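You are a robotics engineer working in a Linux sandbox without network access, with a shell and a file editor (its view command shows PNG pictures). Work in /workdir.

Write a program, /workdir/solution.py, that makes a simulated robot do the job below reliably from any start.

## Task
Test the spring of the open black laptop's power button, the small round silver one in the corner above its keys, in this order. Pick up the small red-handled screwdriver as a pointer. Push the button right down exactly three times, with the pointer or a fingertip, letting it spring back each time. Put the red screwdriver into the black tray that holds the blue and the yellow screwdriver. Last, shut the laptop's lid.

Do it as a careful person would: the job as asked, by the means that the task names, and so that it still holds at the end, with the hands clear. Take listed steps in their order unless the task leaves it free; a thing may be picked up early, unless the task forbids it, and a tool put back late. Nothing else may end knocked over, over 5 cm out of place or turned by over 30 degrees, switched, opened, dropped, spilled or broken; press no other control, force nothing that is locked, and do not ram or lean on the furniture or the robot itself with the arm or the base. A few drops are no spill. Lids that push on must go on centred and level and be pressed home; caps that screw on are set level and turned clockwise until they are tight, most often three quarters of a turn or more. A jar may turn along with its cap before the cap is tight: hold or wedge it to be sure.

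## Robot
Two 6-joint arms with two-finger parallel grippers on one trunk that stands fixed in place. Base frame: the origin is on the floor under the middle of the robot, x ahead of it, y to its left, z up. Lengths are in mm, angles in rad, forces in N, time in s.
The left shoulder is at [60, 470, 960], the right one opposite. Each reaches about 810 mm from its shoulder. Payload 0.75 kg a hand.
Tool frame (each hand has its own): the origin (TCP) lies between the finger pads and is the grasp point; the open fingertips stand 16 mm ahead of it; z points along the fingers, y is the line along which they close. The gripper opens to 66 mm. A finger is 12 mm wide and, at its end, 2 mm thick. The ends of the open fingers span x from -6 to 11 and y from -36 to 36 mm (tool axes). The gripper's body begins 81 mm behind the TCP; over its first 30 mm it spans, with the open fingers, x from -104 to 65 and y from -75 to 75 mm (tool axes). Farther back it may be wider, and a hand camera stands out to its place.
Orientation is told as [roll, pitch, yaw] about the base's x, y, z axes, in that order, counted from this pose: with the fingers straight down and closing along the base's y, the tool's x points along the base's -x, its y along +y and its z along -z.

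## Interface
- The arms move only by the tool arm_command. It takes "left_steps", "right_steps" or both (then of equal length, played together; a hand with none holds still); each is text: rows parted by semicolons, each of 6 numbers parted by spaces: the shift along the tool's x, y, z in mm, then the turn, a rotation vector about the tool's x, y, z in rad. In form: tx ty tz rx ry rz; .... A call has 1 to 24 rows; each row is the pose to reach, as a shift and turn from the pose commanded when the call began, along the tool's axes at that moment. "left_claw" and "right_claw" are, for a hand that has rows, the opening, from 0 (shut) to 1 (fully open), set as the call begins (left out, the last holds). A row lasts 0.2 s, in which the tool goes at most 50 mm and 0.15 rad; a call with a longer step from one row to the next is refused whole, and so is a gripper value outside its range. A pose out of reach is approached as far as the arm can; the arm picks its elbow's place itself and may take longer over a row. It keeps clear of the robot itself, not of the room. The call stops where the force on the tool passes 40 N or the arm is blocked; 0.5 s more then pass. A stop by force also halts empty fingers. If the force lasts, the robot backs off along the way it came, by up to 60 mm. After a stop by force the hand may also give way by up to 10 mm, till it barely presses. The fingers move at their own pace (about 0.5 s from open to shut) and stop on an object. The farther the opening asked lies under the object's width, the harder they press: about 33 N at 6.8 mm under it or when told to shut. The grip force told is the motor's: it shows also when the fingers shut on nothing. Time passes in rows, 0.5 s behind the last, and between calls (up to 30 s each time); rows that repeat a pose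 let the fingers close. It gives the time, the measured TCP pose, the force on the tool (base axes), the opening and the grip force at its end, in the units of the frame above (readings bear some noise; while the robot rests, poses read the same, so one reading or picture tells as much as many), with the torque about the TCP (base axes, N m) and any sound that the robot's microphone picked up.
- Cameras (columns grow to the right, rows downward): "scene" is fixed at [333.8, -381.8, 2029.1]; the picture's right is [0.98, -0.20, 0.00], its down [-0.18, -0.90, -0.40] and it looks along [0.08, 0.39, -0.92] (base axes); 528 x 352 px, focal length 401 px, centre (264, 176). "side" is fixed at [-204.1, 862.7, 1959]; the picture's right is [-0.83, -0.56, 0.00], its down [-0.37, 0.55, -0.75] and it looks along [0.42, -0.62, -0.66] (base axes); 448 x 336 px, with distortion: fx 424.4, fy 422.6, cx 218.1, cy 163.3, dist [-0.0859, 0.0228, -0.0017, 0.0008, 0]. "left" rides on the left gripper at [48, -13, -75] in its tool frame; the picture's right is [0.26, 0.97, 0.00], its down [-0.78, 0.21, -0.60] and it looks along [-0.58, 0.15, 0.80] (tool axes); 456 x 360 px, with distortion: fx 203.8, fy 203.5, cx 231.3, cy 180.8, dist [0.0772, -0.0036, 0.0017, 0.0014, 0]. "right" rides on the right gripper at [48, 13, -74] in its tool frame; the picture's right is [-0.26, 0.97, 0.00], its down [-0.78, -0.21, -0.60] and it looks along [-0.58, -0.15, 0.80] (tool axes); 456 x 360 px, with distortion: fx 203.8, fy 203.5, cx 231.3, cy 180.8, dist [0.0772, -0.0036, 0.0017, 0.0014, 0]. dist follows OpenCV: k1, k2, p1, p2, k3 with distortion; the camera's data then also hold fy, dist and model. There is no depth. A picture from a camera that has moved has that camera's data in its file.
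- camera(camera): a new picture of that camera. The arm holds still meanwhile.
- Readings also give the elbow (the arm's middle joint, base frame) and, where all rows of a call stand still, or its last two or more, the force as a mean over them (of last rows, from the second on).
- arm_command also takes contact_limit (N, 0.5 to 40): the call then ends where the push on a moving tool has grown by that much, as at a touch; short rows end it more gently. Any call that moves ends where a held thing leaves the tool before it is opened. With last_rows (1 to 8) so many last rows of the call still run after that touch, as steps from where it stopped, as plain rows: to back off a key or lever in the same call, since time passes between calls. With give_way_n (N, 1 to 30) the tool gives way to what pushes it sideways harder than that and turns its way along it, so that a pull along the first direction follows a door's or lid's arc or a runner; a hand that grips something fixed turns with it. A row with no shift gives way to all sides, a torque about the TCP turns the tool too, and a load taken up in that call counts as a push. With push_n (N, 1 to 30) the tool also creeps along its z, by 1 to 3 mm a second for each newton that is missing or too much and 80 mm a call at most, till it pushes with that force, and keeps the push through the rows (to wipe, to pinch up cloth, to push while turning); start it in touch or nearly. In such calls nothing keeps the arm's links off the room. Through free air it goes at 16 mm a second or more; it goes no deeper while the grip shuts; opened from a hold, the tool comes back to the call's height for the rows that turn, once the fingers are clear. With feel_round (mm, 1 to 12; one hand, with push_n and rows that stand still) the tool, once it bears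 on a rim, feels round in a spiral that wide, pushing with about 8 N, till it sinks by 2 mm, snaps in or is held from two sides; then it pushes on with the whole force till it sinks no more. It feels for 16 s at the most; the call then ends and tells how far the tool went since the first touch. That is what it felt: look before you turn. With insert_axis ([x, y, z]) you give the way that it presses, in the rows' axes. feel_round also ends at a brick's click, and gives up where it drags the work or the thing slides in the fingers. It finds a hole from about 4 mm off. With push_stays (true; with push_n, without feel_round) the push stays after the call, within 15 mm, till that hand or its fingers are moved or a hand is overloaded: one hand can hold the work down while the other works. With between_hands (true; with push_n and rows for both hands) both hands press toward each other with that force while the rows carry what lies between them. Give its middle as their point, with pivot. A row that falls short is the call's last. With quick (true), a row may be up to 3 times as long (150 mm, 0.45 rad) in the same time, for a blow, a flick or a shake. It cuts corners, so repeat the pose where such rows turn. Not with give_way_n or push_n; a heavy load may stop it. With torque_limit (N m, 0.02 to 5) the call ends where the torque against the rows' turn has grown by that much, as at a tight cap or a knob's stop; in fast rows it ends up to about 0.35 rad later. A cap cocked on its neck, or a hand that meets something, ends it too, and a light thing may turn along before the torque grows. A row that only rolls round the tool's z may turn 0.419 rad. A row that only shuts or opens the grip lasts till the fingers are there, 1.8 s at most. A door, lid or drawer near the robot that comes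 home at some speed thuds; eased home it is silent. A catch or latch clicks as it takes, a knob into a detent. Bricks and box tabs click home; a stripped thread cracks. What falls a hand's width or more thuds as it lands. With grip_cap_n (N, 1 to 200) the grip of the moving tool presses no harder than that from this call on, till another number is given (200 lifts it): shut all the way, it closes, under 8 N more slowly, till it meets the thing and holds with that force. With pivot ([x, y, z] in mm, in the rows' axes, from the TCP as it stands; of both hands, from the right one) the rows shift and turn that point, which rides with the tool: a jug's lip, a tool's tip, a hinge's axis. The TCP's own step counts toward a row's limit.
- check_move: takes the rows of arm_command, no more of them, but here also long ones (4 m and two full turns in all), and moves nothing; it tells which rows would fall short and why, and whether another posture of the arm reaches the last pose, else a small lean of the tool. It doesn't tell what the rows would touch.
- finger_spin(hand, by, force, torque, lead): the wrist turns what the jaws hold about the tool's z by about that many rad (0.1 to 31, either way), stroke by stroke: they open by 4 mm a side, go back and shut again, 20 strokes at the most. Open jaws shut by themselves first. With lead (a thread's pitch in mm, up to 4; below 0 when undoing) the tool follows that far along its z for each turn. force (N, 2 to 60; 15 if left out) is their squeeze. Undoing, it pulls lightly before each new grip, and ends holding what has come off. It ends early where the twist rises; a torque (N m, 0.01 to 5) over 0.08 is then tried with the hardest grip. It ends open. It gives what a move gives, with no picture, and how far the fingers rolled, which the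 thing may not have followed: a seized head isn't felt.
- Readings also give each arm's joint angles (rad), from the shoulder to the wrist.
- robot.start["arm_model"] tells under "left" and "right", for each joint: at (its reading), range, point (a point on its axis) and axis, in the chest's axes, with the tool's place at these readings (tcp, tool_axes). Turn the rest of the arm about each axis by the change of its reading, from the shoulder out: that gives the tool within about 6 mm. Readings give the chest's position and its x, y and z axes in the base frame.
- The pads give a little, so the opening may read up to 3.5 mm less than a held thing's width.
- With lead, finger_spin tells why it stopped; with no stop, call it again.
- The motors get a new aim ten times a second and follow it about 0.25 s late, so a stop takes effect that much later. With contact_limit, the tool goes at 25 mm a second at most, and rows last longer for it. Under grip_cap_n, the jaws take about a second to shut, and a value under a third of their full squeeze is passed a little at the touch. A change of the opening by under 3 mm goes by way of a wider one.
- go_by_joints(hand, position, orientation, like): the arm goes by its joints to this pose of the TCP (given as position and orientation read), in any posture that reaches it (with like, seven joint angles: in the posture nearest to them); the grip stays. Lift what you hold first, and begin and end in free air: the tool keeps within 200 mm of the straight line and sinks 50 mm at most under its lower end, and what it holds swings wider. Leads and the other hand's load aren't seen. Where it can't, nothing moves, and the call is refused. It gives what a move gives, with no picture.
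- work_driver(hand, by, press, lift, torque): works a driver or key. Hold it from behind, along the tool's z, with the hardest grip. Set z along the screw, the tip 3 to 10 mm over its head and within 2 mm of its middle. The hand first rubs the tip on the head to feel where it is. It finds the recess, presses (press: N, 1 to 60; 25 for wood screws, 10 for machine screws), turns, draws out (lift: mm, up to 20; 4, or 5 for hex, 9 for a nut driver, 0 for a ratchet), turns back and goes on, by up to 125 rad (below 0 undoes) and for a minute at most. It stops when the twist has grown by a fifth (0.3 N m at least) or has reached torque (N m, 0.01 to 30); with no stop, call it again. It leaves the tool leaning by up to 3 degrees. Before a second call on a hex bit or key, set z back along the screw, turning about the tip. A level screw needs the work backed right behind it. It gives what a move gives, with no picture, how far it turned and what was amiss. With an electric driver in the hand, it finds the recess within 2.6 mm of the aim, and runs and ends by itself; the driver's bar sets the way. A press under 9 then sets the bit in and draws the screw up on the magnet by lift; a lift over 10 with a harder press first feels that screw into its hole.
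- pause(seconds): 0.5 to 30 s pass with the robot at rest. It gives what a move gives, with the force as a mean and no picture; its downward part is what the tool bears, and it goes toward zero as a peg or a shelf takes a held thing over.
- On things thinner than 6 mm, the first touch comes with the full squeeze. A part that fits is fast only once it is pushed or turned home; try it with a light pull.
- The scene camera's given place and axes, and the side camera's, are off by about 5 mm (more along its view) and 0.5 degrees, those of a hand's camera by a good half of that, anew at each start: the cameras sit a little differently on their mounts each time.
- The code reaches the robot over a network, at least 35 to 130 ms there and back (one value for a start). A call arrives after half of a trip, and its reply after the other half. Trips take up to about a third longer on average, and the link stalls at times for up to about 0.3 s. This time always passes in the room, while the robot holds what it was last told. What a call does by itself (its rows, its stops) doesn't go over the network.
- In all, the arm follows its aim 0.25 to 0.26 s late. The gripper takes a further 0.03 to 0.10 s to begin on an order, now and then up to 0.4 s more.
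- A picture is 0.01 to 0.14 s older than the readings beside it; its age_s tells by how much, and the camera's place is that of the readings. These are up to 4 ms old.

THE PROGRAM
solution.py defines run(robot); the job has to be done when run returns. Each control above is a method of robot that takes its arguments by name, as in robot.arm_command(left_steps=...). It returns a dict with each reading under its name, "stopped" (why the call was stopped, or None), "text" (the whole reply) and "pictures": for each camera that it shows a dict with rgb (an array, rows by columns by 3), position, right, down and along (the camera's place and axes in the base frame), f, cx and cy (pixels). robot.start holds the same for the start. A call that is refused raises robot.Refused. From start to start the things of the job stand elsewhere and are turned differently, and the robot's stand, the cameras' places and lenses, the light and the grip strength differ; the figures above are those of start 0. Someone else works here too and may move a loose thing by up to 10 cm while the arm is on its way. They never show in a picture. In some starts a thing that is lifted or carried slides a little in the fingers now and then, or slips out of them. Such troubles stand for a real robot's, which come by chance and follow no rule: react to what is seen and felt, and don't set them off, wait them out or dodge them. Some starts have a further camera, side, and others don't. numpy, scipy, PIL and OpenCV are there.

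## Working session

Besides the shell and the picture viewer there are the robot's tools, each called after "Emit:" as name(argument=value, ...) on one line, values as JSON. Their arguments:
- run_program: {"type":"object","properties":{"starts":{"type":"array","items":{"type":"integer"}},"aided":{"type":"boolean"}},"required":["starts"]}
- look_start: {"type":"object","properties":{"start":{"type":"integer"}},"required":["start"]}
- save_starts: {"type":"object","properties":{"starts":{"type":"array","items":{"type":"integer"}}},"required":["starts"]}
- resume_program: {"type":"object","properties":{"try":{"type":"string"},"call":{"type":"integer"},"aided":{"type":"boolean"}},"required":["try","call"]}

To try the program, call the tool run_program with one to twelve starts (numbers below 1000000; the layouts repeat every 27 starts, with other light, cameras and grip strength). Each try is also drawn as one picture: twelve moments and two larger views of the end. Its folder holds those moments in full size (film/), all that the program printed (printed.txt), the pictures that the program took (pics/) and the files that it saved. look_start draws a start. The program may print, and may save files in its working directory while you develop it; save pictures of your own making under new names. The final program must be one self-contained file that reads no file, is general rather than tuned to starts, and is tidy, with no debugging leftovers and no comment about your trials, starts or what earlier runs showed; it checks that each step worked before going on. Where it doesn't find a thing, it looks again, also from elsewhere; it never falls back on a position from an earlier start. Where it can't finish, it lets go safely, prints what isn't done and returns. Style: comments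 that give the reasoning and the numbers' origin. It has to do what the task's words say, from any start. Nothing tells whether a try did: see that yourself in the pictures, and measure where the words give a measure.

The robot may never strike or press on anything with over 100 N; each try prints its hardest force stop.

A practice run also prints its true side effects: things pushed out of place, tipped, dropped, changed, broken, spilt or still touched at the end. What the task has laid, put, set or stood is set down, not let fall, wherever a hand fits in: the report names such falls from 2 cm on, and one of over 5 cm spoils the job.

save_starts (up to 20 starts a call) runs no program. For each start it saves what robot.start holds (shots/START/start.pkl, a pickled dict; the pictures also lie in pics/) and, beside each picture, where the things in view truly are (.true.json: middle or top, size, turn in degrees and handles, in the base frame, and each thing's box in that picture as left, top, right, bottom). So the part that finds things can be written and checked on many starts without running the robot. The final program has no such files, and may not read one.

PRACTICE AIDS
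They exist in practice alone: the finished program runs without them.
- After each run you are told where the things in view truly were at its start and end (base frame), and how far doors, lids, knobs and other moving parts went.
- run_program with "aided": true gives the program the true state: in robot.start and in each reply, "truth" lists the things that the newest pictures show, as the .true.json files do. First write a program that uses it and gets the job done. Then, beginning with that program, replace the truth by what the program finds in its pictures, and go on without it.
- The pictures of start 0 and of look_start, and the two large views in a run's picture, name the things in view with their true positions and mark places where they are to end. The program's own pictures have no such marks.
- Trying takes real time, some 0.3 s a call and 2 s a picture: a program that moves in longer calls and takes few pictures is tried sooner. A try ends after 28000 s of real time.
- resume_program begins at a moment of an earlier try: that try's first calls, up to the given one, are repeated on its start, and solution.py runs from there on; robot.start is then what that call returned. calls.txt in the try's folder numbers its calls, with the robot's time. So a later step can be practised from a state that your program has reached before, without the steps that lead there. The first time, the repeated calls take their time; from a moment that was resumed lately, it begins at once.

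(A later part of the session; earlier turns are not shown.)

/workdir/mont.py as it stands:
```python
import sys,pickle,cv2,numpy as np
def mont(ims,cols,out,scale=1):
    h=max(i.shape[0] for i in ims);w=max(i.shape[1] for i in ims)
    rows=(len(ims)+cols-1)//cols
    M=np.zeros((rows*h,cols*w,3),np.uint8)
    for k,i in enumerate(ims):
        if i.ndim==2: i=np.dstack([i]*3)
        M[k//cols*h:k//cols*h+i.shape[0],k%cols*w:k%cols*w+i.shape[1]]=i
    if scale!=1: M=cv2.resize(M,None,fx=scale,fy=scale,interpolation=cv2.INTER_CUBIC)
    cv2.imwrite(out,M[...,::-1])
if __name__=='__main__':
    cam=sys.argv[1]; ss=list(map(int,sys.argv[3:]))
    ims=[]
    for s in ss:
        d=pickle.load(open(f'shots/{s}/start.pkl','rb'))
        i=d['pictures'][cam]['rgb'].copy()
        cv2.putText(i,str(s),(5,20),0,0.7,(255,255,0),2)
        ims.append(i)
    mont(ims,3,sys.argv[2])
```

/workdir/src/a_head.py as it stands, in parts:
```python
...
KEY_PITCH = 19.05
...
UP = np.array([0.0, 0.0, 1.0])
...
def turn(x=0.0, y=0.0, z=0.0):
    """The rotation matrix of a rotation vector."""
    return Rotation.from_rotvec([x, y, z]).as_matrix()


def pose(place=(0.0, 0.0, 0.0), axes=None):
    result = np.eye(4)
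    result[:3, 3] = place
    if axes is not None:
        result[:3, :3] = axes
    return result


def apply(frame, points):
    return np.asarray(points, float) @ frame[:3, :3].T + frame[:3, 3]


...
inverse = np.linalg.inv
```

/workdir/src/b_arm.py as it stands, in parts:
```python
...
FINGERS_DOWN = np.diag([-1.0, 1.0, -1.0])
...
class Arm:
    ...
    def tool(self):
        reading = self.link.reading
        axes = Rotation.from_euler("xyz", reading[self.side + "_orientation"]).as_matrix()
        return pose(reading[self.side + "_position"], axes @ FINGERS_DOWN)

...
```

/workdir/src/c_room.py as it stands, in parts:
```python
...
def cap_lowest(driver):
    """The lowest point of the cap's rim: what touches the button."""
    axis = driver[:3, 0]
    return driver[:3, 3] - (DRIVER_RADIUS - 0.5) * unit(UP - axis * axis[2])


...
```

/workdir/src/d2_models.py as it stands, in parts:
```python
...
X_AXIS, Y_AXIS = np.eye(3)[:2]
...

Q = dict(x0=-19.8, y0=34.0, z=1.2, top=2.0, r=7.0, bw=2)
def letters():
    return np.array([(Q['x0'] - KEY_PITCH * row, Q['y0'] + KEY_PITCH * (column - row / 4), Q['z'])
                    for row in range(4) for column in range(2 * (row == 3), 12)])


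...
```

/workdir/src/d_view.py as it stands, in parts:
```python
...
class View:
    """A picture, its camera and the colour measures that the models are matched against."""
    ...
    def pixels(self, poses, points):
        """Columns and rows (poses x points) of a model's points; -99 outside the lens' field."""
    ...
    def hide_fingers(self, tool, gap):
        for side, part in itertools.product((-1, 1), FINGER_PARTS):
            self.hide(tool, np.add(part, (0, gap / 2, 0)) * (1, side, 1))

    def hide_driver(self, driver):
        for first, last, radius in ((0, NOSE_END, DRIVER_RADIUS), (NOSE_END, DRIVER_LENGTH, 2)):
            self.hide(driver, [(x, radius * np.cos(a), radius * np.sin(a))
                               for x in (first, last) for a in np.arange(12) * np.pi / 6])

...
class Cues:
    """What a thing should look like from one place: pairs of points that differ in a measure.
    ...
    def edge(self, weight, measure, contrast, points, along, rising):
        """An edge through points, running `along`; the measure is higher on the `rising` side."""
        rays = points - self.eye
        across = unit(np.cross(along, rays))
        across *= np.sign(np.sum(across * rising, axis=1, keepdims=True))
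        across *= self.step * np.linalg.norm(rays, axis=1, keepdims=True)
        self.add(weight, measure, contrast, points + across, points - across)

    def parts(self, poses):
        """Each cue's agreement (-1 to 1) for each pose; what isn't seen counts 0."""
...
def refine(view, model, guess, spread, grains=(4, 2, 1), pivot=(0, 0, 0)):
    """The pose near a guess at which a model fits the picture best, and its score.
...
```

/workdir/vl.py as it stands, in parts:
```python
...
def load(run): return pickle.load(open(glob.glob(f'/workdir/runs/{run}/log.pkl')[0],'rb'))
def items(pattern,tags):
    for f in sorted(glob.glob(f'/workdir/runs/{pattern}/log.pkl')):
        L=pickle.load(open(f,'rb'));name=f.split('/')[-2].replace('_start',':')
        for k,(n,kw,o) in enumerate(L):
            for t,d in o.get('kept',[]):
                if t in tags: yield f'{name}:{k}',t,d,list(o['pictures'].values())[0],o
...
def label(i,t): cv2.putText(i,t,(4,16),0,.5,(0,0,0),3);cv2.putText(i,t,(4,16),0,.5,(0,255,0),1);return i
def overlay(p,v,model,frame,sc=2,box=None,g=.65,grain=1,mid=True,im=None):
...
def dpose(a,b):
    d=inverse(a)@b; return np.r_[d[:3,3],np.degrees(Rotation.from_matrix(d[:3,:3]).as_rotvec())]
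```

View /workdir/v/a.png

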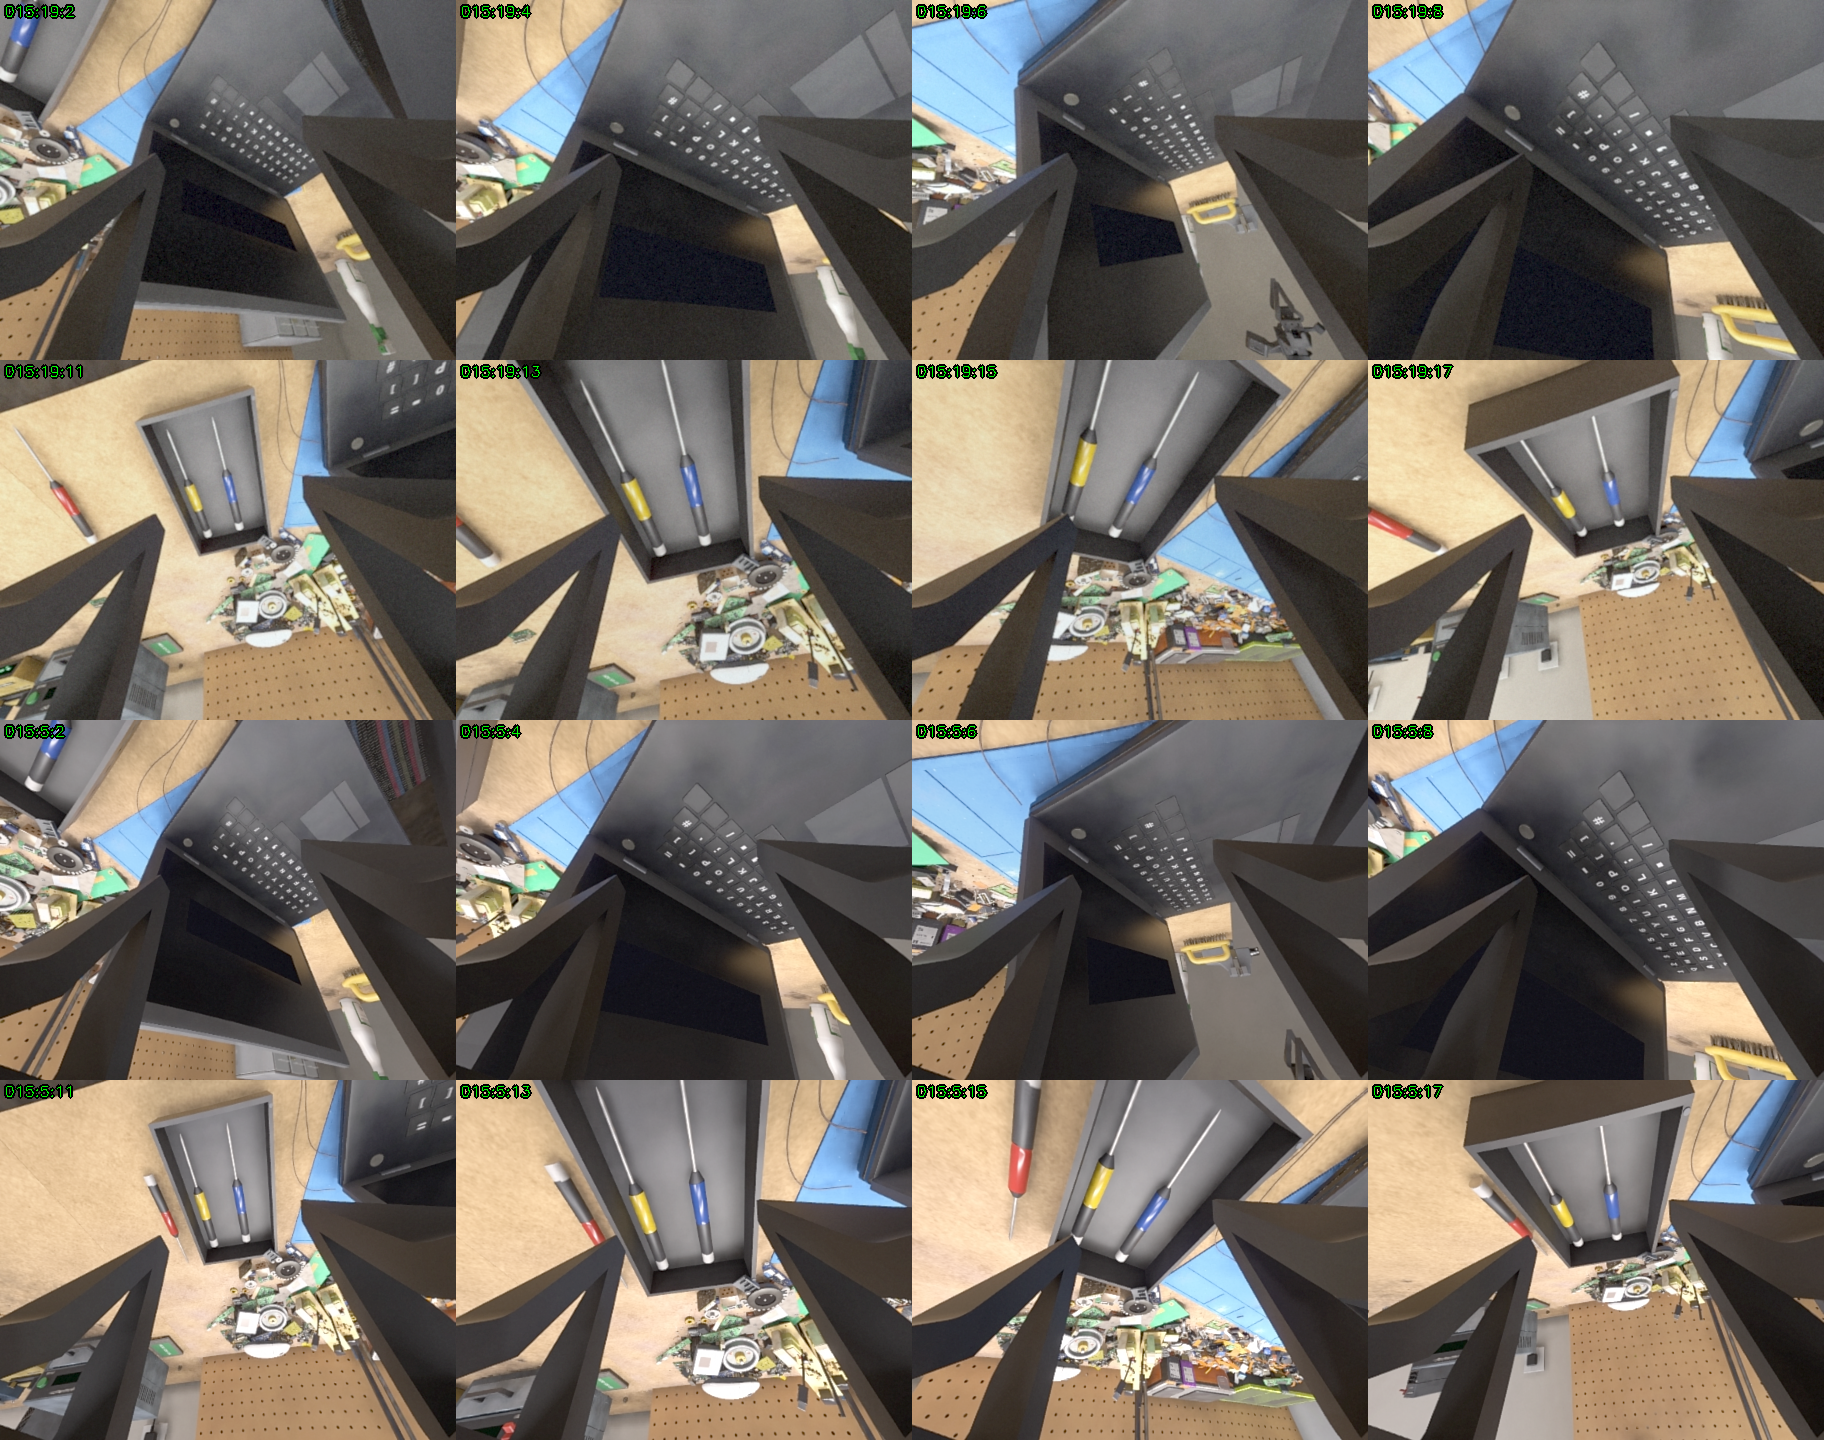

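```bash
cd /workdir && cat > t5.py <<'E'
from vl import *
from scipy.optimize import least_squares
res=.4
ys,xs=np.meshgrid(np.arange(262,-12,-res),np.arange(12,-96,-res))
grid=np.c_[xs.ravel(),ys.ravel(),1.2+0*xs.ravel()]
def rect(v,f,im):
    u,w=v.pixels(f[None],grid);return cv2.remap(im,u.reshape(xs.shape),w.reshape(xs.shape),cv2.INTER_CUBIC,borderValue=np.nan)
D=[]
for name,t,d,p,o in items('015*',['cal']):
    v=View(p);v.hide_fingers(d['tool'],d['gap']);g=d['guess'];dist=np.linalg.norm(g[:3,3]-v.place);sg=4+.04*dist
    f,s=refine(v,button_model,g,(sg,sg,sg,3,3,3));print(name,s,dpose(g,f))
    D.append([name,v,f,g])
pickle.dump([(n,f) for n,v,f,g in D],open('v/cal.pkl','wb'))
# letter centroids in each picture
def centroids(v,f):
    im=np.where(v.hidden,np.nan,(v.measures['light']/255)**1.5).astype(np.float32);R=rect(v,f,im);out=[]
    for x,y,z in list(letters())+[(0,0,0)]:
        r=6.2 if y else 9.5
        m=(abs(xs-x+(.8 if y else 0))<r)&(abs(ys-y)<r);a=R[m]
        if np.isnan(a).any(): out.append((np.nan,)*2);continue
        lo,hi=np.percentile(a,30),np.percentile(a,99 if y else 80);w=np.clip((a-lo)/(hi-lo)-.25,0,1 if y else .5)
        out.append((w@xs[m]/w.sum(),w@ys[m]/w.sum()))
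    return np.array(out)
def proj(v,f,pts):
    l=apply(inverse(v.frame)@f,pts);x,y=l[:,0]/l[:,2],l[:,1]/l[:,2];s=x*x+y*y;k1,k2,p1,p2,k3=v.dist
    g=1+s*(k1+s*(k2+s*k3))+2*(p1*y+p2*x);return np.c_[v.focal[0]*(x*g+p2*s)+v.centre[0],v.focal[1]*(y*g+p1*s)+v.centre[1]]
for name,t,d,p,o in items('012*',['laptop']):
    v=View(p);v.hide_fingers(d['tool'],d['gap']);g=d['guess'];dist=np.linalg.norm(g[:3,3]-v.place);sg=4+.04*dist
    v.hide_driver(refine(View(p),held_model,d['tool']@d['held'],(6,2,3,0.01,5,2),pivot=(35,0,0))[0])
    f,s=refine(v,button_model,g,(sg,sg,sg,3,3,3));D.append([name,v,f,g])
L0=np.vstack([letters(),(0,0,1.2)])
for it in range(2):
    O=[]
    for name,v,f,g in D:
        c=centroids(v,f);c=np.c_[c,0*c[:,0]+1.2];ok=~np.isnan(c[:,0]);c[~ok]=L0[~ok]
        res_y=np.linalg.norm(proj(v,f,L0+(0,KEY_PITCH,0))-proj(v,f,L0),axis=1)
        O.append((proj(v,f,c),ok&(res_y>6)))
    def fr(f,y): return f@pose(y[:3],turn(*y[3:]/100))
    n=len(L0)
    def unpack(x):
        L=L0.copy();L[:,:2]+=x[:2*n].reshape(n,2);L[-1,2]+=x[2*n];return L,x[2*n+1:].reshape(-1,6)
    def resid(x):
        L,Y=unpack(x);d=(L-L0)[:-1,:2]
        return np.concatenate([((proj(v,fr(f,y),L)-o)*ok[:,None]).ravel() for (nm,v,f,g),y,(o,ok) in zip(D,Y,O)]+[d.ravel()*.05])
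    r=least_squares(resid,np.zeros(2*n+1+6*len(D)),loss='soft_l1',f_scale=.3,max_nfev=15)
    L,Y=unpack(r.x)
    for d_,y in zip(D,Y): d_[2]=fr(d_[2],y)
    print(r.cost)
print('button',L[-1]);txt="=-0987654321][POIUYTREWQ#';LKJHGFDSA/.,MNBVCXZ"
for c,a in zip(txt,(L-L0)[:-1]): print(c,a[:2],end='; ')
print()
for name,v,f,g in D: print(name,dpose(g,f),'range %.1f'%np.linalg.norm(apply(f,L[-1])-v.place),'read %.1f'%np.linalg.norm(apply(g,L[-1])-v.place))
T=np.nanmean([rect(v,f,np.where(v.hidden,np.nan,v.measures['light']).astype(np.float32)) for name,v,f,g in D if name[:3]=='015' and name[-1] in '48'],axis=0)
T=cv2.resize(np.clip((np.nan_to_num(T)-25)*2.5,0,255).astype(np.uint8),None,fx=2.5,fy=2.5,interpolation=cv2.INTER_CUBIC);T=np.dstack([T]*3).copy()
for x,y,z in L: cv2.circle(T,(int((262-y)/res*2.5+1),int((12-x)/res*2.5+1)),2,(255,0,0),-1)
mont([T],1,'v/a.png');pickle.dump((L,[(n,f) for n,v,f,g in D]),open('v/cal.pkl','wb'))
E
time python t5.py 2>&1 | grep -v Warn
```

```text
  T=np.nanmean([rect(v,f,np.where(v.hidden,np.nan,v.measures['light']).astype(np.float32)) for name,v,f,g in D if name[:3]=='015' and name[-1] in '48'],axis=0)
015:19:2 0.6851049810647964 [  9.3  -16.33   0.95  -2.96  -0.61   1.5 ]
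015:19:4 0.5399859249591827 [ 6.2  -7.58  4.86 -2.8  -0.73  2.58]
015:19:6 0.6789331510663033 [ 0.7  -8.53 -8.03 -3.09 -0.3   3.39]
015:19:8 0.606936939060688 [ 7.22 -5.96  7.87 -2.79 -0.71  2.66]
015:5:2 0.6330361664295197 [-2.52  0.95  0.05  1.54  0.91 -0.08]
015:5:4 0.4965638145804405 [-2.04 -0.83  0.35  1.51  1.66 -0.24]
015:5:6 0.6303994059562683 [0.29 1.07 0.93 1.37 1.67 0.08]
015:5:8 0.5593698769807816 [-1.5  -1.1  -0.38  1.62  2.43  0.07]
21.65004122398811
22.329725837496476
button [0.56 0.06 1.47]
= [0.82 0.48]; - [2.13 0.46]; 0 [-0.11  0.45]; 9 [-0.01  0.38]; 8 [0.12 0.47]; 7 [0.87 0.49]; 6 [-0.03  0.53]; 5 [0.37 0.36]; 4 [0.25 0.17]; 3 [0.42 0.05]; 2 [0.18 0.22]; 1 [-0.06  0.15]; ] [-0.65 -0.12]; [ [-0.58  0.26]; P [0.37 0.46]; O [-0.27  0.15]; I [-0.36  0.06]; U [-0.47  0.47]; Y [0.65 0.11]; T [1.05 0.04]; R [0.29 0.24]; E [-0.16  0.13]; W [ 0.39 -0.43]; Q [ 0.63 -0.54]; # [-0.76 -0.07]; ' [ 1.56 -0.13]; ; [-0.72  0.  ]; L [-1.6   0.75]; K [-0.31  0.55]; J [-0.6  -0.72]; H [-0.2  -0.29]; G [-0.35 -0.22]; F [0.56 0.14]; D [-0.08 -0.03]; S [-0.35 -1.  ]; A [0. 0.]; / [-0.84 -0.42]; . [-0.63 -0.31]; , [-0.06 -0.61]; M [-0.41 -0.43]; N [-0.47 -0.65]; B [-0.27 -0.4 ]; V [-0.21 -1.23]; C [0. 0.]; X [-0. -0.]; Z [0. 0.]; 
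015:19:2 [  8.24 -16.68   1.67  -2.99  -0.44   1.41] range 310.2 read 310.7
015:19:4 [ 4.58 -7.9   5.57 -2.94 -0.87  2.47] range 216.0 read 217.7
015:19:6 [ -1.18 -10.05  -6.5   -3.22  -0.69   2.93] range 205.0 read 206.2
015:19:8 [ 5.15 -6.3   8.86 -2.94 -1.11  2.32] range 188.9 read 191.6
015:5:2 [-3.6   0.72  0.16  1.52  1.88 -0.11] range 306.5 read 308.2
015:5:4 [-3.91 -1.23  1.21  1.35  1.63 -0.47] range 215.4 read 219.2
015:5:6 [-1.49 -0.54  2.47  1.3   1.02 -0.49] range 204.3 read 207.1
015:5:8 [-4.11 -1.59  1.38  1.33  1.61 -0.5 ] range 186.2 read 190.2
012:0:20 [ -7.56   3.46 -21.67  -5.81  -4.63   2.44] range 215.1 read 208.0
012:0:22 [ -6.65   4.04 -15.29  -5.34  -5.32   2.02] range 160.0 read 154.1
012:0:24 [ -5.34   5.91 -12.51  -4.98  -5.54   1.94] range 126.5 read 119.5
012:0:26 [ -5.77   6.62 -10.34  -4.62  -6.     1.56] range 106.0 read 99.4
012:12:22 [ 2.35 22.34 -0.26  4.39 -0.5  -1.39] range 221.2 read 200.9
012:12:24 [0.82 9.42 3.06 1.82 0.33 0.46] range 154.8 read 147.4
012:12:26 [1.11 8.26 2.02 1.8  0.53 1.04] range 119.9 read 113.0
012:12:28 [0.97 9.23 1.37 1.92 0.51 1.08] range 102.1 read 94.3
012:19:21 [-10.83   0.64 -11.31  -2.69  -0.83   3.75] range 200.9 read 200.2
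012:19:23 [-9.76  0.39 -7.71 -2.56 -1.08  3.77] range 149.9 read 150.3
012:19:25 [-8.8   0.28 -6.44 -2.44 -1.23  3.77] range 117.0 read 117.4
012:19:27 [-8.61  0.34 -5.04 -2.36 -1.26  3.69] range 96.2 read 97.4
012:20:22 [ 0.32  0.37 -3.41  0.24  0.84 -0.3 ] range 200.6 read 199.0
012:20:24 [-0.23  2.23 -3.91  0.4   0.45 -0.82] range 150.0 read 146.9
012:20:26 [-1.05  1.58 -3.42  0.28  0.52 -0.63] range 113.3 read 111.2
012:20:28 [-1.41  1.42 -3.17  0.35  0.47 -0.93] range 93.3 read 91.6
012:22:22 [ 1.96  4.49  1.52  2.33  1.67 -0.65] range 202.2 read 198.4
012:22:24 [ 1.63  3.75  1.3   2.26  1.54 -0.74] range 150.6 read 147.5
012:22:26 [ 1.17  3.09  0.89  2.31  1.54 -1.  ] range 116.8 read 114.2
012:22:28 [ 1.22  2.69  0.72  2.26  1.63 -0.93] range 96.5 read 94.2
012:4:45 [ 1.21  6.94 -1.48 -0.84 -0.61  1.75] range 207.9 read 201.3
012:4:47 [ 1.15  5.8  -1.19 -0.92 -0.62  1.52] range 154.1 read 148.6
012:4:49 [ 1.55  5.28 -1.31 -0.9  -0.6   1.64] range 120.0 read 114.6
012:4:51 [ 1.52  4.63 -0.69 -0.93 -0.61  1.59] range 99.4 read 94.8
012:5:18 [-0.05 -1.8   2.77  1.24  1.01 -0.36] range 201.5 read 203.9
012:5:20 [-0.96 -2.39  2.57  1.31  0.9  -0.7 ] range 149.2 read 152.5
012:5:22 [-1.2  -2.2   2.22  1.44  0.86 -0.71] range 115.8 read 119.0
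012:5:24 [-1.42 -2.15  2.16  1.46  0.88 -0.72] range 95.9 read 99.1
real	0m45.081s
user	1m5.006s
sys	0m1.601s
```

View /workdir/v/a.png

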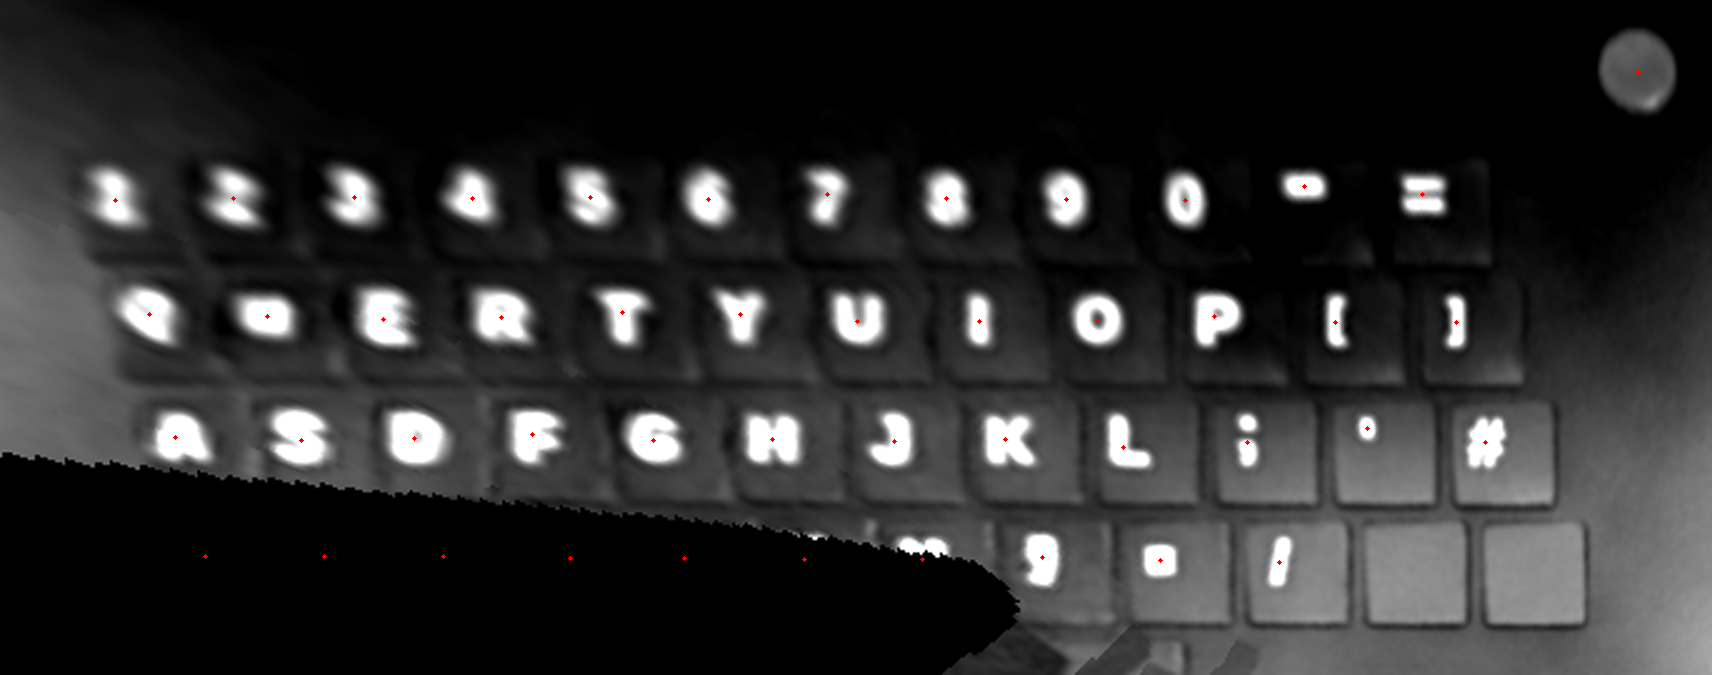

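```bash
cd /workdir && python - <<'E'
s=open('src/d2_models.py').read()
s=s[:s.index("Q = dict(")]
s+='''Q = dict(x0=-20.2, y0=34.3, z=1.2, top=1.8, r=6.3, bw=1, c=40, dx=2.2, dy=1.0, near=1, low=1)
def letters():
    L = np.array([(Q['x0'] - 19.15 * row, Q['y0'] + KEY_PITCH * column - 5.05 * row, Q['z'])
                    for row in range(4) for column in range(2 * (row == 3), 12)])
    return np.delete(L, [1, 25], axis=0)


def keys_model(cues):
    LETTERS = letters()
    # A letter is about 5 mm wide; a sharp picture needs several probes on it.
    sharp = cues.step * np.linalg.norm(cues.eye) < 1.5
    if sharp:
        LETTERS = np.vstack([LETTERS] + Q['near'] * [LETTERS[LETTERS[:, 1] < 100]])
    marks = np.vstack([LETTERS + (x, y, 0) for x in (-Q['dx'], 0, Q['dx']) for y in (-Q['dy'], Q['dy'])]) if sharp else LETTERS
    for weight, axis in ((1, X_AXIS), (1, Y_AXIS)):
        cues.add(weight, "light", Q['c'], np.vstack([marks, marks]),
                 np.vstack([marks + axis * KEY_PITCH / 2, marks - axis * KEY_PITCH / 2]))


def button_model(cues):
    keys_model(cues)
    angles = np.arange(24) * np.pi / 12
    outward = np.column_stack([np.cos(angles), np.sin(angles), 0 * angles])
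    rim = Q['r'] * outward + np.outer(np.where(outward @ cues.eye < 0, Q['top'], Q['low']), UP)
    for measure, contrast in (("light", 10), ("yellow", 6)):
        cues.edge(Q['bw'] / 2, measure, contrast, rim, np.cross(UP, outward), -outward)
'''
open('src/d2_models.py','w').write(s)
E
cat > t6.py <<'E'
from vl import *
L,ref=pickle.load(open('v/cal.pkl','rb'));ref={n:f@pose((.56,.06,0)) for n,f in ref}
D=[]
for name,t,d,p,o in items('012*',['laptop']):
    v=View(p);v.hide_fingers(d['tool'],d['gap']);g=d['guess'];dist=np.linalg.norm(g[:3,3]-v.place)
    v.hide_driver(refine(View(p),held_model,d['tool']@d['held'],(6,2,3,0.01,5,2),pivot=(35,0,0))[0])
    if name!='012:12:22': D.append((name,v,g,dist))
Q0=dict(Q)
for upd in eval(sys.argv[1]):
    Q.update(Q0);Q.update(upd);E=[];t0=time.time()
    for name,v,g,dist in D:
        sg=4+.04*dist;f,s=refine(v,button_model,g,(sg,sg,sg,3,3,3))
        E.append(np.r_[np.linalg.norm(f[:3,3]-v.place)-np.linalg.norm(ref[name][:3,3]-v.place),dpose(ref[name],f)[3:],s,Cues(v,button_model,f,1).parts(f[None])[:,0],dist])
    E=np.array(E);m=E[:,-1]<130
    print(upd,'near: mean',E[m].mean(0),'sd',E[m].std(0)[:4],'far',E[~m].mean(0)[0].round(2),E[~m].std(0)[0].round(2),'%.1fs'%((time.time()-t0)/len(D)));print('   ',E[:,0].round(1))
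E
python t6.py "[{},dict(c=100),dict(near=0),dict(bw=2),dict(dx=2.8),dict(r=6.6),dict(r=6.0),dict(low=.3),dict(top=2.4)]"
```

```text
{} near: mean [ -1.56  -0.18   0.11  -0.2    0.45   0.51   0.38   0.63   0.3  105.94] sd [1.15 0.06 0.09 0.29] far -2.06 0.98 0.6s
    [-2.5 -2.4 -1.7 -0.1 -2.3 -2.  -3.8 -2.2 -2.6 -1.4 -2.5  0.9 -1.8 -0.4  0.3 -3.3 -2.6 -2.1 -1.  -2.3 -2.1 -0.7 -3.  -2.2 -1.1 -0.8 -2.7]
{'c': 100} near: mean [ -1.4   -0.17   0.13  -0.21   0.33   0.31   0.23   0.63   0.3  105.94] sd [1.52 0.1  0.13 0.36] far -2.17 1.08 0.6s
    [-2.8 -2.6 -0.7  0.7 -2.6 -2.2 -4.2 -2.7 -2.8 -0.2 -2.8  0.8 -1.5  0.2  0.4 -3.5 -2.7 -2.2 -2.7 -2.7 -2.3  0.  -3.1 -2.  -0.7 -0.2 -2.7]
{'near': 0} near: mean [ -1.43  -0.19   0.15  -0.18   0.43   0.49   0.33   0.63   0.3  105.94] sd [1.22 0.08 0.1  0.28] far -2.01 1.15 0.4s
    [-3.1 -2.2 -1.4  0.5 -2.5 -2.  -4.  -2.3 -2.1 -1.3 -2.4  1.3 -1.5 -0.2  0.4 -3.7 -2.7 -2.1 -1.  -2.5 -1.9 -0.7 -2.8 -1.8 -1.  -0.6 -2.4]
{'bw': 2} near: mean [ -1.29  -0.17   0.16  -0.15   0.45   0.51   0.38   0.63   0.3  105.94] sd [1.37 0.07 0.12 0.33] far -2.0 1.21 0.6s
    [-2.8 -2.1 -0.9  0.6 -2.3 -1.7 -3.9 -2.7 -2.5 -1.1 -2.8  1.3 -1.3  0.1  0.8 -4.1 -2.6 -2.1 -0.8 -2.3 -1.8 -0.3 -2.9 -1.9 -0.8 -0.4 -2.5]
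{'dx': 2.8} near: mean [ -1.86  -0.2    0.11  -0.24   0.44   0.49   0.36   0.62   0.3  105.94] sd [0.75 0.05 0.12 0.19] far -2.26 0.86 0.6s
    [-3.7 -2.2 -2.5 -1.3 -2.5 -1.9 -4.  -2.  -2.5 -1.7 -1.4 -0.  -2.4 -1.1 -0.7 -3.4 -2.7 -2.1 -1.6 -2.4 -2.3 -2.  -2.3 -1.6 -1.6 -1.4 -2. ]
{'r': 6.6} near: mean [ -0.92  -0.14   0.23  -0.09   0.44   0.51   0.38   0.59   0.29 105.94] sd [1.21 0.07 0.12 0.3 ] far -1.73 1.05 0.5s
    [-2.8 -1.8 -0.7  0.7 -2.  -1.8 -3.6 -2.  -2.3  0.1 -1.3  1.1 -1.3  0.2  1.2 -3.4 -2.3 -1.3 -1.  -1.9 -1.4 -0.5 -2.3 -1.8 -0.7 -0.6 -1.8]
{'r': 6.0} near: mean [ -2.29  -0.24  -0.02  -0.36   0.45   0.51   0.38   0.65   0.29 105.94] sd [0.73 0.07 0.09 0.19] far -2.49 0.82 0.5s
    [-3.5 -2.9 -3.  -1.4 -2.8 -2.7 -3.7 -2.8 -2.7 -2.2 -3.1 -0.7 -2.2 -1.  -1.6 -3.8 -2.9 -2.3 -2.6 -2.8 -2.2 -2.4 -2.2 -2.2 -1.1 -1.2 -2.5]
{'low': 0.3} near: mean [ -1.39  -0.18   0.11  -0.15   0.44   0.51   0.38   0.57   0.3  105.94] sd [0.87 0.08 0.11 0.17] far -1.4 0.97 0.6s
    [-2.3 -1.2 -0.3 -2.4 -1.7 -0.8 -3.6 -1.9 -1.8 -0.9 -0.2  1.2 -0.8 -1.4 -1.2 -2.8 -1.8 -1.4 -1.3 -1.8 -1.3 -1.  -2.2 -1.7 -0.4 -0.7 -1.7]
{'top': 2.4} near: mean [ -1.65  -0.13   0.34  -0.28   0.44   0.51   0.37   0.58   0.29 105.94] sd [1.   0.05 0.13 0.26] far -1.97 0.76 0.5s
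    [-2.7 -2.2 -0.9  0.8 -2.  -1.6 -3.8 -2.3 -2.1 -1.6 -1.3  0.2 -1.5 -2.4 -1.4 -3.  -2.1 -1.7 -2.  -2.3 -2.3 -1.1 -2.7 -2.1 -1.3 -1.1 -2.2]
```

```bash
cd /workdir && sed -i "s/top=1.8, r=6.3, bw=1, c=40, dx=2.2, dy=1.0, near=1, low=1/top=1.8, r=6.1, bw=1, c=40, dx=2.7, dy=1.0, near=1, low=0.7/" src/d2_models.py && cat > t7.py <<'E'
from vl import *
ims=[]
for r in ('012_start0','012_start12','012_start19','012_start20','012_start22','012_start4','012_start5'):
    L=load(r);seen=None;reading={};out=[]
    for k,(n,kw,o) in enumerate(L):
        reading.update(o)
        kept=o.get('kept',[])
        if kept and kept[0][0]=='laptop': seen=kept[0][1];lastk=k;first=True
        if kept and kept[0][0]=='tray': break
        if n!='camera' or seen is None: continue
        p=o['pictures']['right'];tool=pose(reading['right_position'],Rotation.from_euler('xyz',reading['right_orientation']).as_matrix()@FINGERS_DOWN)
        v=View(p);fh,sh=refine(v,held_model,tool@seen['held'],(6,2,3,0.01,5,2),pivot=(35,0,0));v.hide_fingers(tool,12);v.hide_driver(fh)
        if kept: g=seen['guess'];sg=4+.04*np.linalg.norm(g[:3,3]-v.place);f,s=refine(v,button_model,g,(sg,sg,sg,3,3,3))
        else: f,s=refine(v,button_model,f,(3,3,3,1,1,1))
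        if kept and np.linalg.norm(f[:3,3]-v.place)>110: continue
        c=apply(inverse(f),cap_lowest(fh));h=inverse(tool)@fh
        print(r[9:],k,'hover' if kept else 'press','cap in laptop',c,'held',h[:3,3],'%.1f'%(57*h[2,0]),'laptop',dpose(seen['guess'],f)[:3],'%.2f %.2f'%(sh,s),'toolz %.1f'%tool[2,3])
        if not kept and first: ims.append(label(overlay(p,v,held_model,fh,4,(180,30,300,150),im=overlay(p,v,button_model,f,4,g=.55)),r));first=False
mont(ims,4,'v/a.png')
E
python t7.py
```

```text
0 26 hover cap in laptop [  3.31 -11.26  16.53] held [35.41  2.35 13.12] 0.7 laptop [-5.52  6.02 -9.83] 0.52 0.42 toolz 950.9
0 36 press cap in laptop [ 3.61 -6.36  0.08] held [34.25  1.31 15.33] -0.1 laptop [-7.38  6.42 -9.65] 0.46 0.31 toolz 934.1
0 47 press cap in laptop [ 3.69 -8.02 -0.38] held [35.27  2.17 13.45] 0.5 laptop [-7.53  6.22 -9.8 ] 0.47 0.30 toolz 934.0
0 58 press cap in laptop [ 3.36 -7.84 -0.27] held [35.57  2.38 12.91] 0.7 laptop [-7.54  5.64 -9.93] 0.45 0.30 toolz 934.0
0 69 press cap in laptop [ 3.72 -7.88 -0.11] held [35.24  1.96 13.45] 0.7 laptop [ -7.56   5.61 -10.29] 0.48 0.31 toolz 933.7
12 28 hover cap in laptop [-4.17 -5.88  9.42] held [32.61  1.68  8.81] 0.2 laptop [0.94 5.26 2.38] 0.50 0.39 toolz 950.4
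12 34 press cap in laptop [-2.42 -4.94  1.1 ] held [32.53  1.72  9.49] 0.2 laptop [1.03 5.84 1.97] 0.45 0.24 toolz 941.9
12 42 press cap in laptop [-2.44 -4.45  1.03] held [32.86  1.53  9.13] 0.4 laptop [1.27 5.47 1.86] 0.44 0.25 toolz 941.7
12 50 press cap in laptop [-2.37 -2.97  1.  ] held [32.72  2.28  9.49] 0.3 laptop [1.01 5.32 1.68] 0.44 0.25 toolz 942.0
19 27 hover cap in laptop [ 5.45 -6.96 13.72] held [42.01 -0.22  6.23] -4.6 laptop [-8.79 -1.44 -4.2 ] 0.54 0.50 toolz 953.0
19 36 press cap in laptop [ 6.96 -6.38  0.39] held [41.77 -0.16  6.53] -4.5 laptop [-8.89 -0.35 -4.23] 0.54 0.40 toolz 939.6
19 46 press cap in laptop [ 6.51 -8.04  0.42] held [42.23  0.26  5.63] -4.2 laptop [-9.04 -0.06 -4.37] 0.55 0.38 toolz 939.6
19 56 press cap in laptop [ 6.02 -6.19  0.4 ] held [41.84  0.08  6.32] -4.4 laptop [-8.46 -0.24 -4.24] 0.54 0.38 toolz 939.7
19 68 press cap in laptop [ 7.16 -5.93  0.21] held [42.05  0.23  6.42] -4.3 laptop [-8.74 -0.81 -4.4 ] 0.54 0.38 toolz 939.7
20 28 hover cap in laptop [-0.33 -2.92 10.88] held [38.6   1.17  8.7 ] 1.1 laptop [-0.79  0.79 -2.7 ] 0.51 0.47 toolz 948.5
20 35 press cap in laptop [1.96 0.47 2.15] held [37.2  -0.17 11.43] 0.3 laptop [-0.81  0.58 -3.69] 0.48 0.26 toolz 938.2
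20 43 press cap in laptop [2.15 1.3  2.26] held [37.17  0.11 11.74] 0.2 laptop [-1.26  0.53 -3.96] 0.48 0.25 toolz 938.3
20 53 press cap in laptop [2.14 0.84 2.19] held [37.54  0.17 11.21] 0.3 laptop [-1.16  0.53 -4.04] 0.47 0.25 toolz 938.2
22 28 hover cap in laptop [-1.17 -3.73 10.53] held [36.26 -0.17  8.01] 0.3 laptop [0.83 1.05 1.59] 0.52 0.37 toolz 951.9
22 35 press cap in laptop [-0.16 -2.12  1.52] held [36.82  0.12  8.16] 0.4 laptop [0.92 0.54 0.41] 0.52 0.23 toolz 942.4
22 43 press cap in laptop [-0.01 -2.85  1.82] held [36.26 -0.13  8.04] 0.4 laptop [0.82 1.41 0.72] 0.54 0.25 toolz 942.4
4 51 hover cap in laptop [-2.51 -3.33 10.41] held [31.09 -0.74  9.66] 0.3 laptop [ 0.88  2.49 -0.01] 0.52 0.40 toolz 947.1
4 58 press cap in laptop [-1.07 -1.92  1.04] held [31.05 -0.4   9.64] 0.3 laptop [ 0.96  2.82 -0.51] 0.54 0.29 toolz 937.3
4 67 press cap in laptop [-0.7  -1.97  1.32] held [31.31 -0.41  9.31] 0.3 laptop [ 0.77  2.29 -0.7 ] 0.53 0.30 toolz 937.4
5 24 hover cap in laptop [-1.87 -2.97  7.21] held [36.69  1.12  7.98] 2.2 laptop [-1.96 -3.95  2.55] 0.59 0.45 toolz 950.7
5 29 press cap in laptop [-0.38 -1.77  1.32] held [36.84  1.06  7.57] 2.1 laptop [-1.72 -4.28  2.42] 0.56 0.33 toolz 944.5
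5 39 press cap in laptop [ 0.09 -0.31  1.35] held [36.6   1.22  7.58] 2.3 laptop [-1.7  -4.1   2.35] 0.57 0.34 toolz 944.3
```

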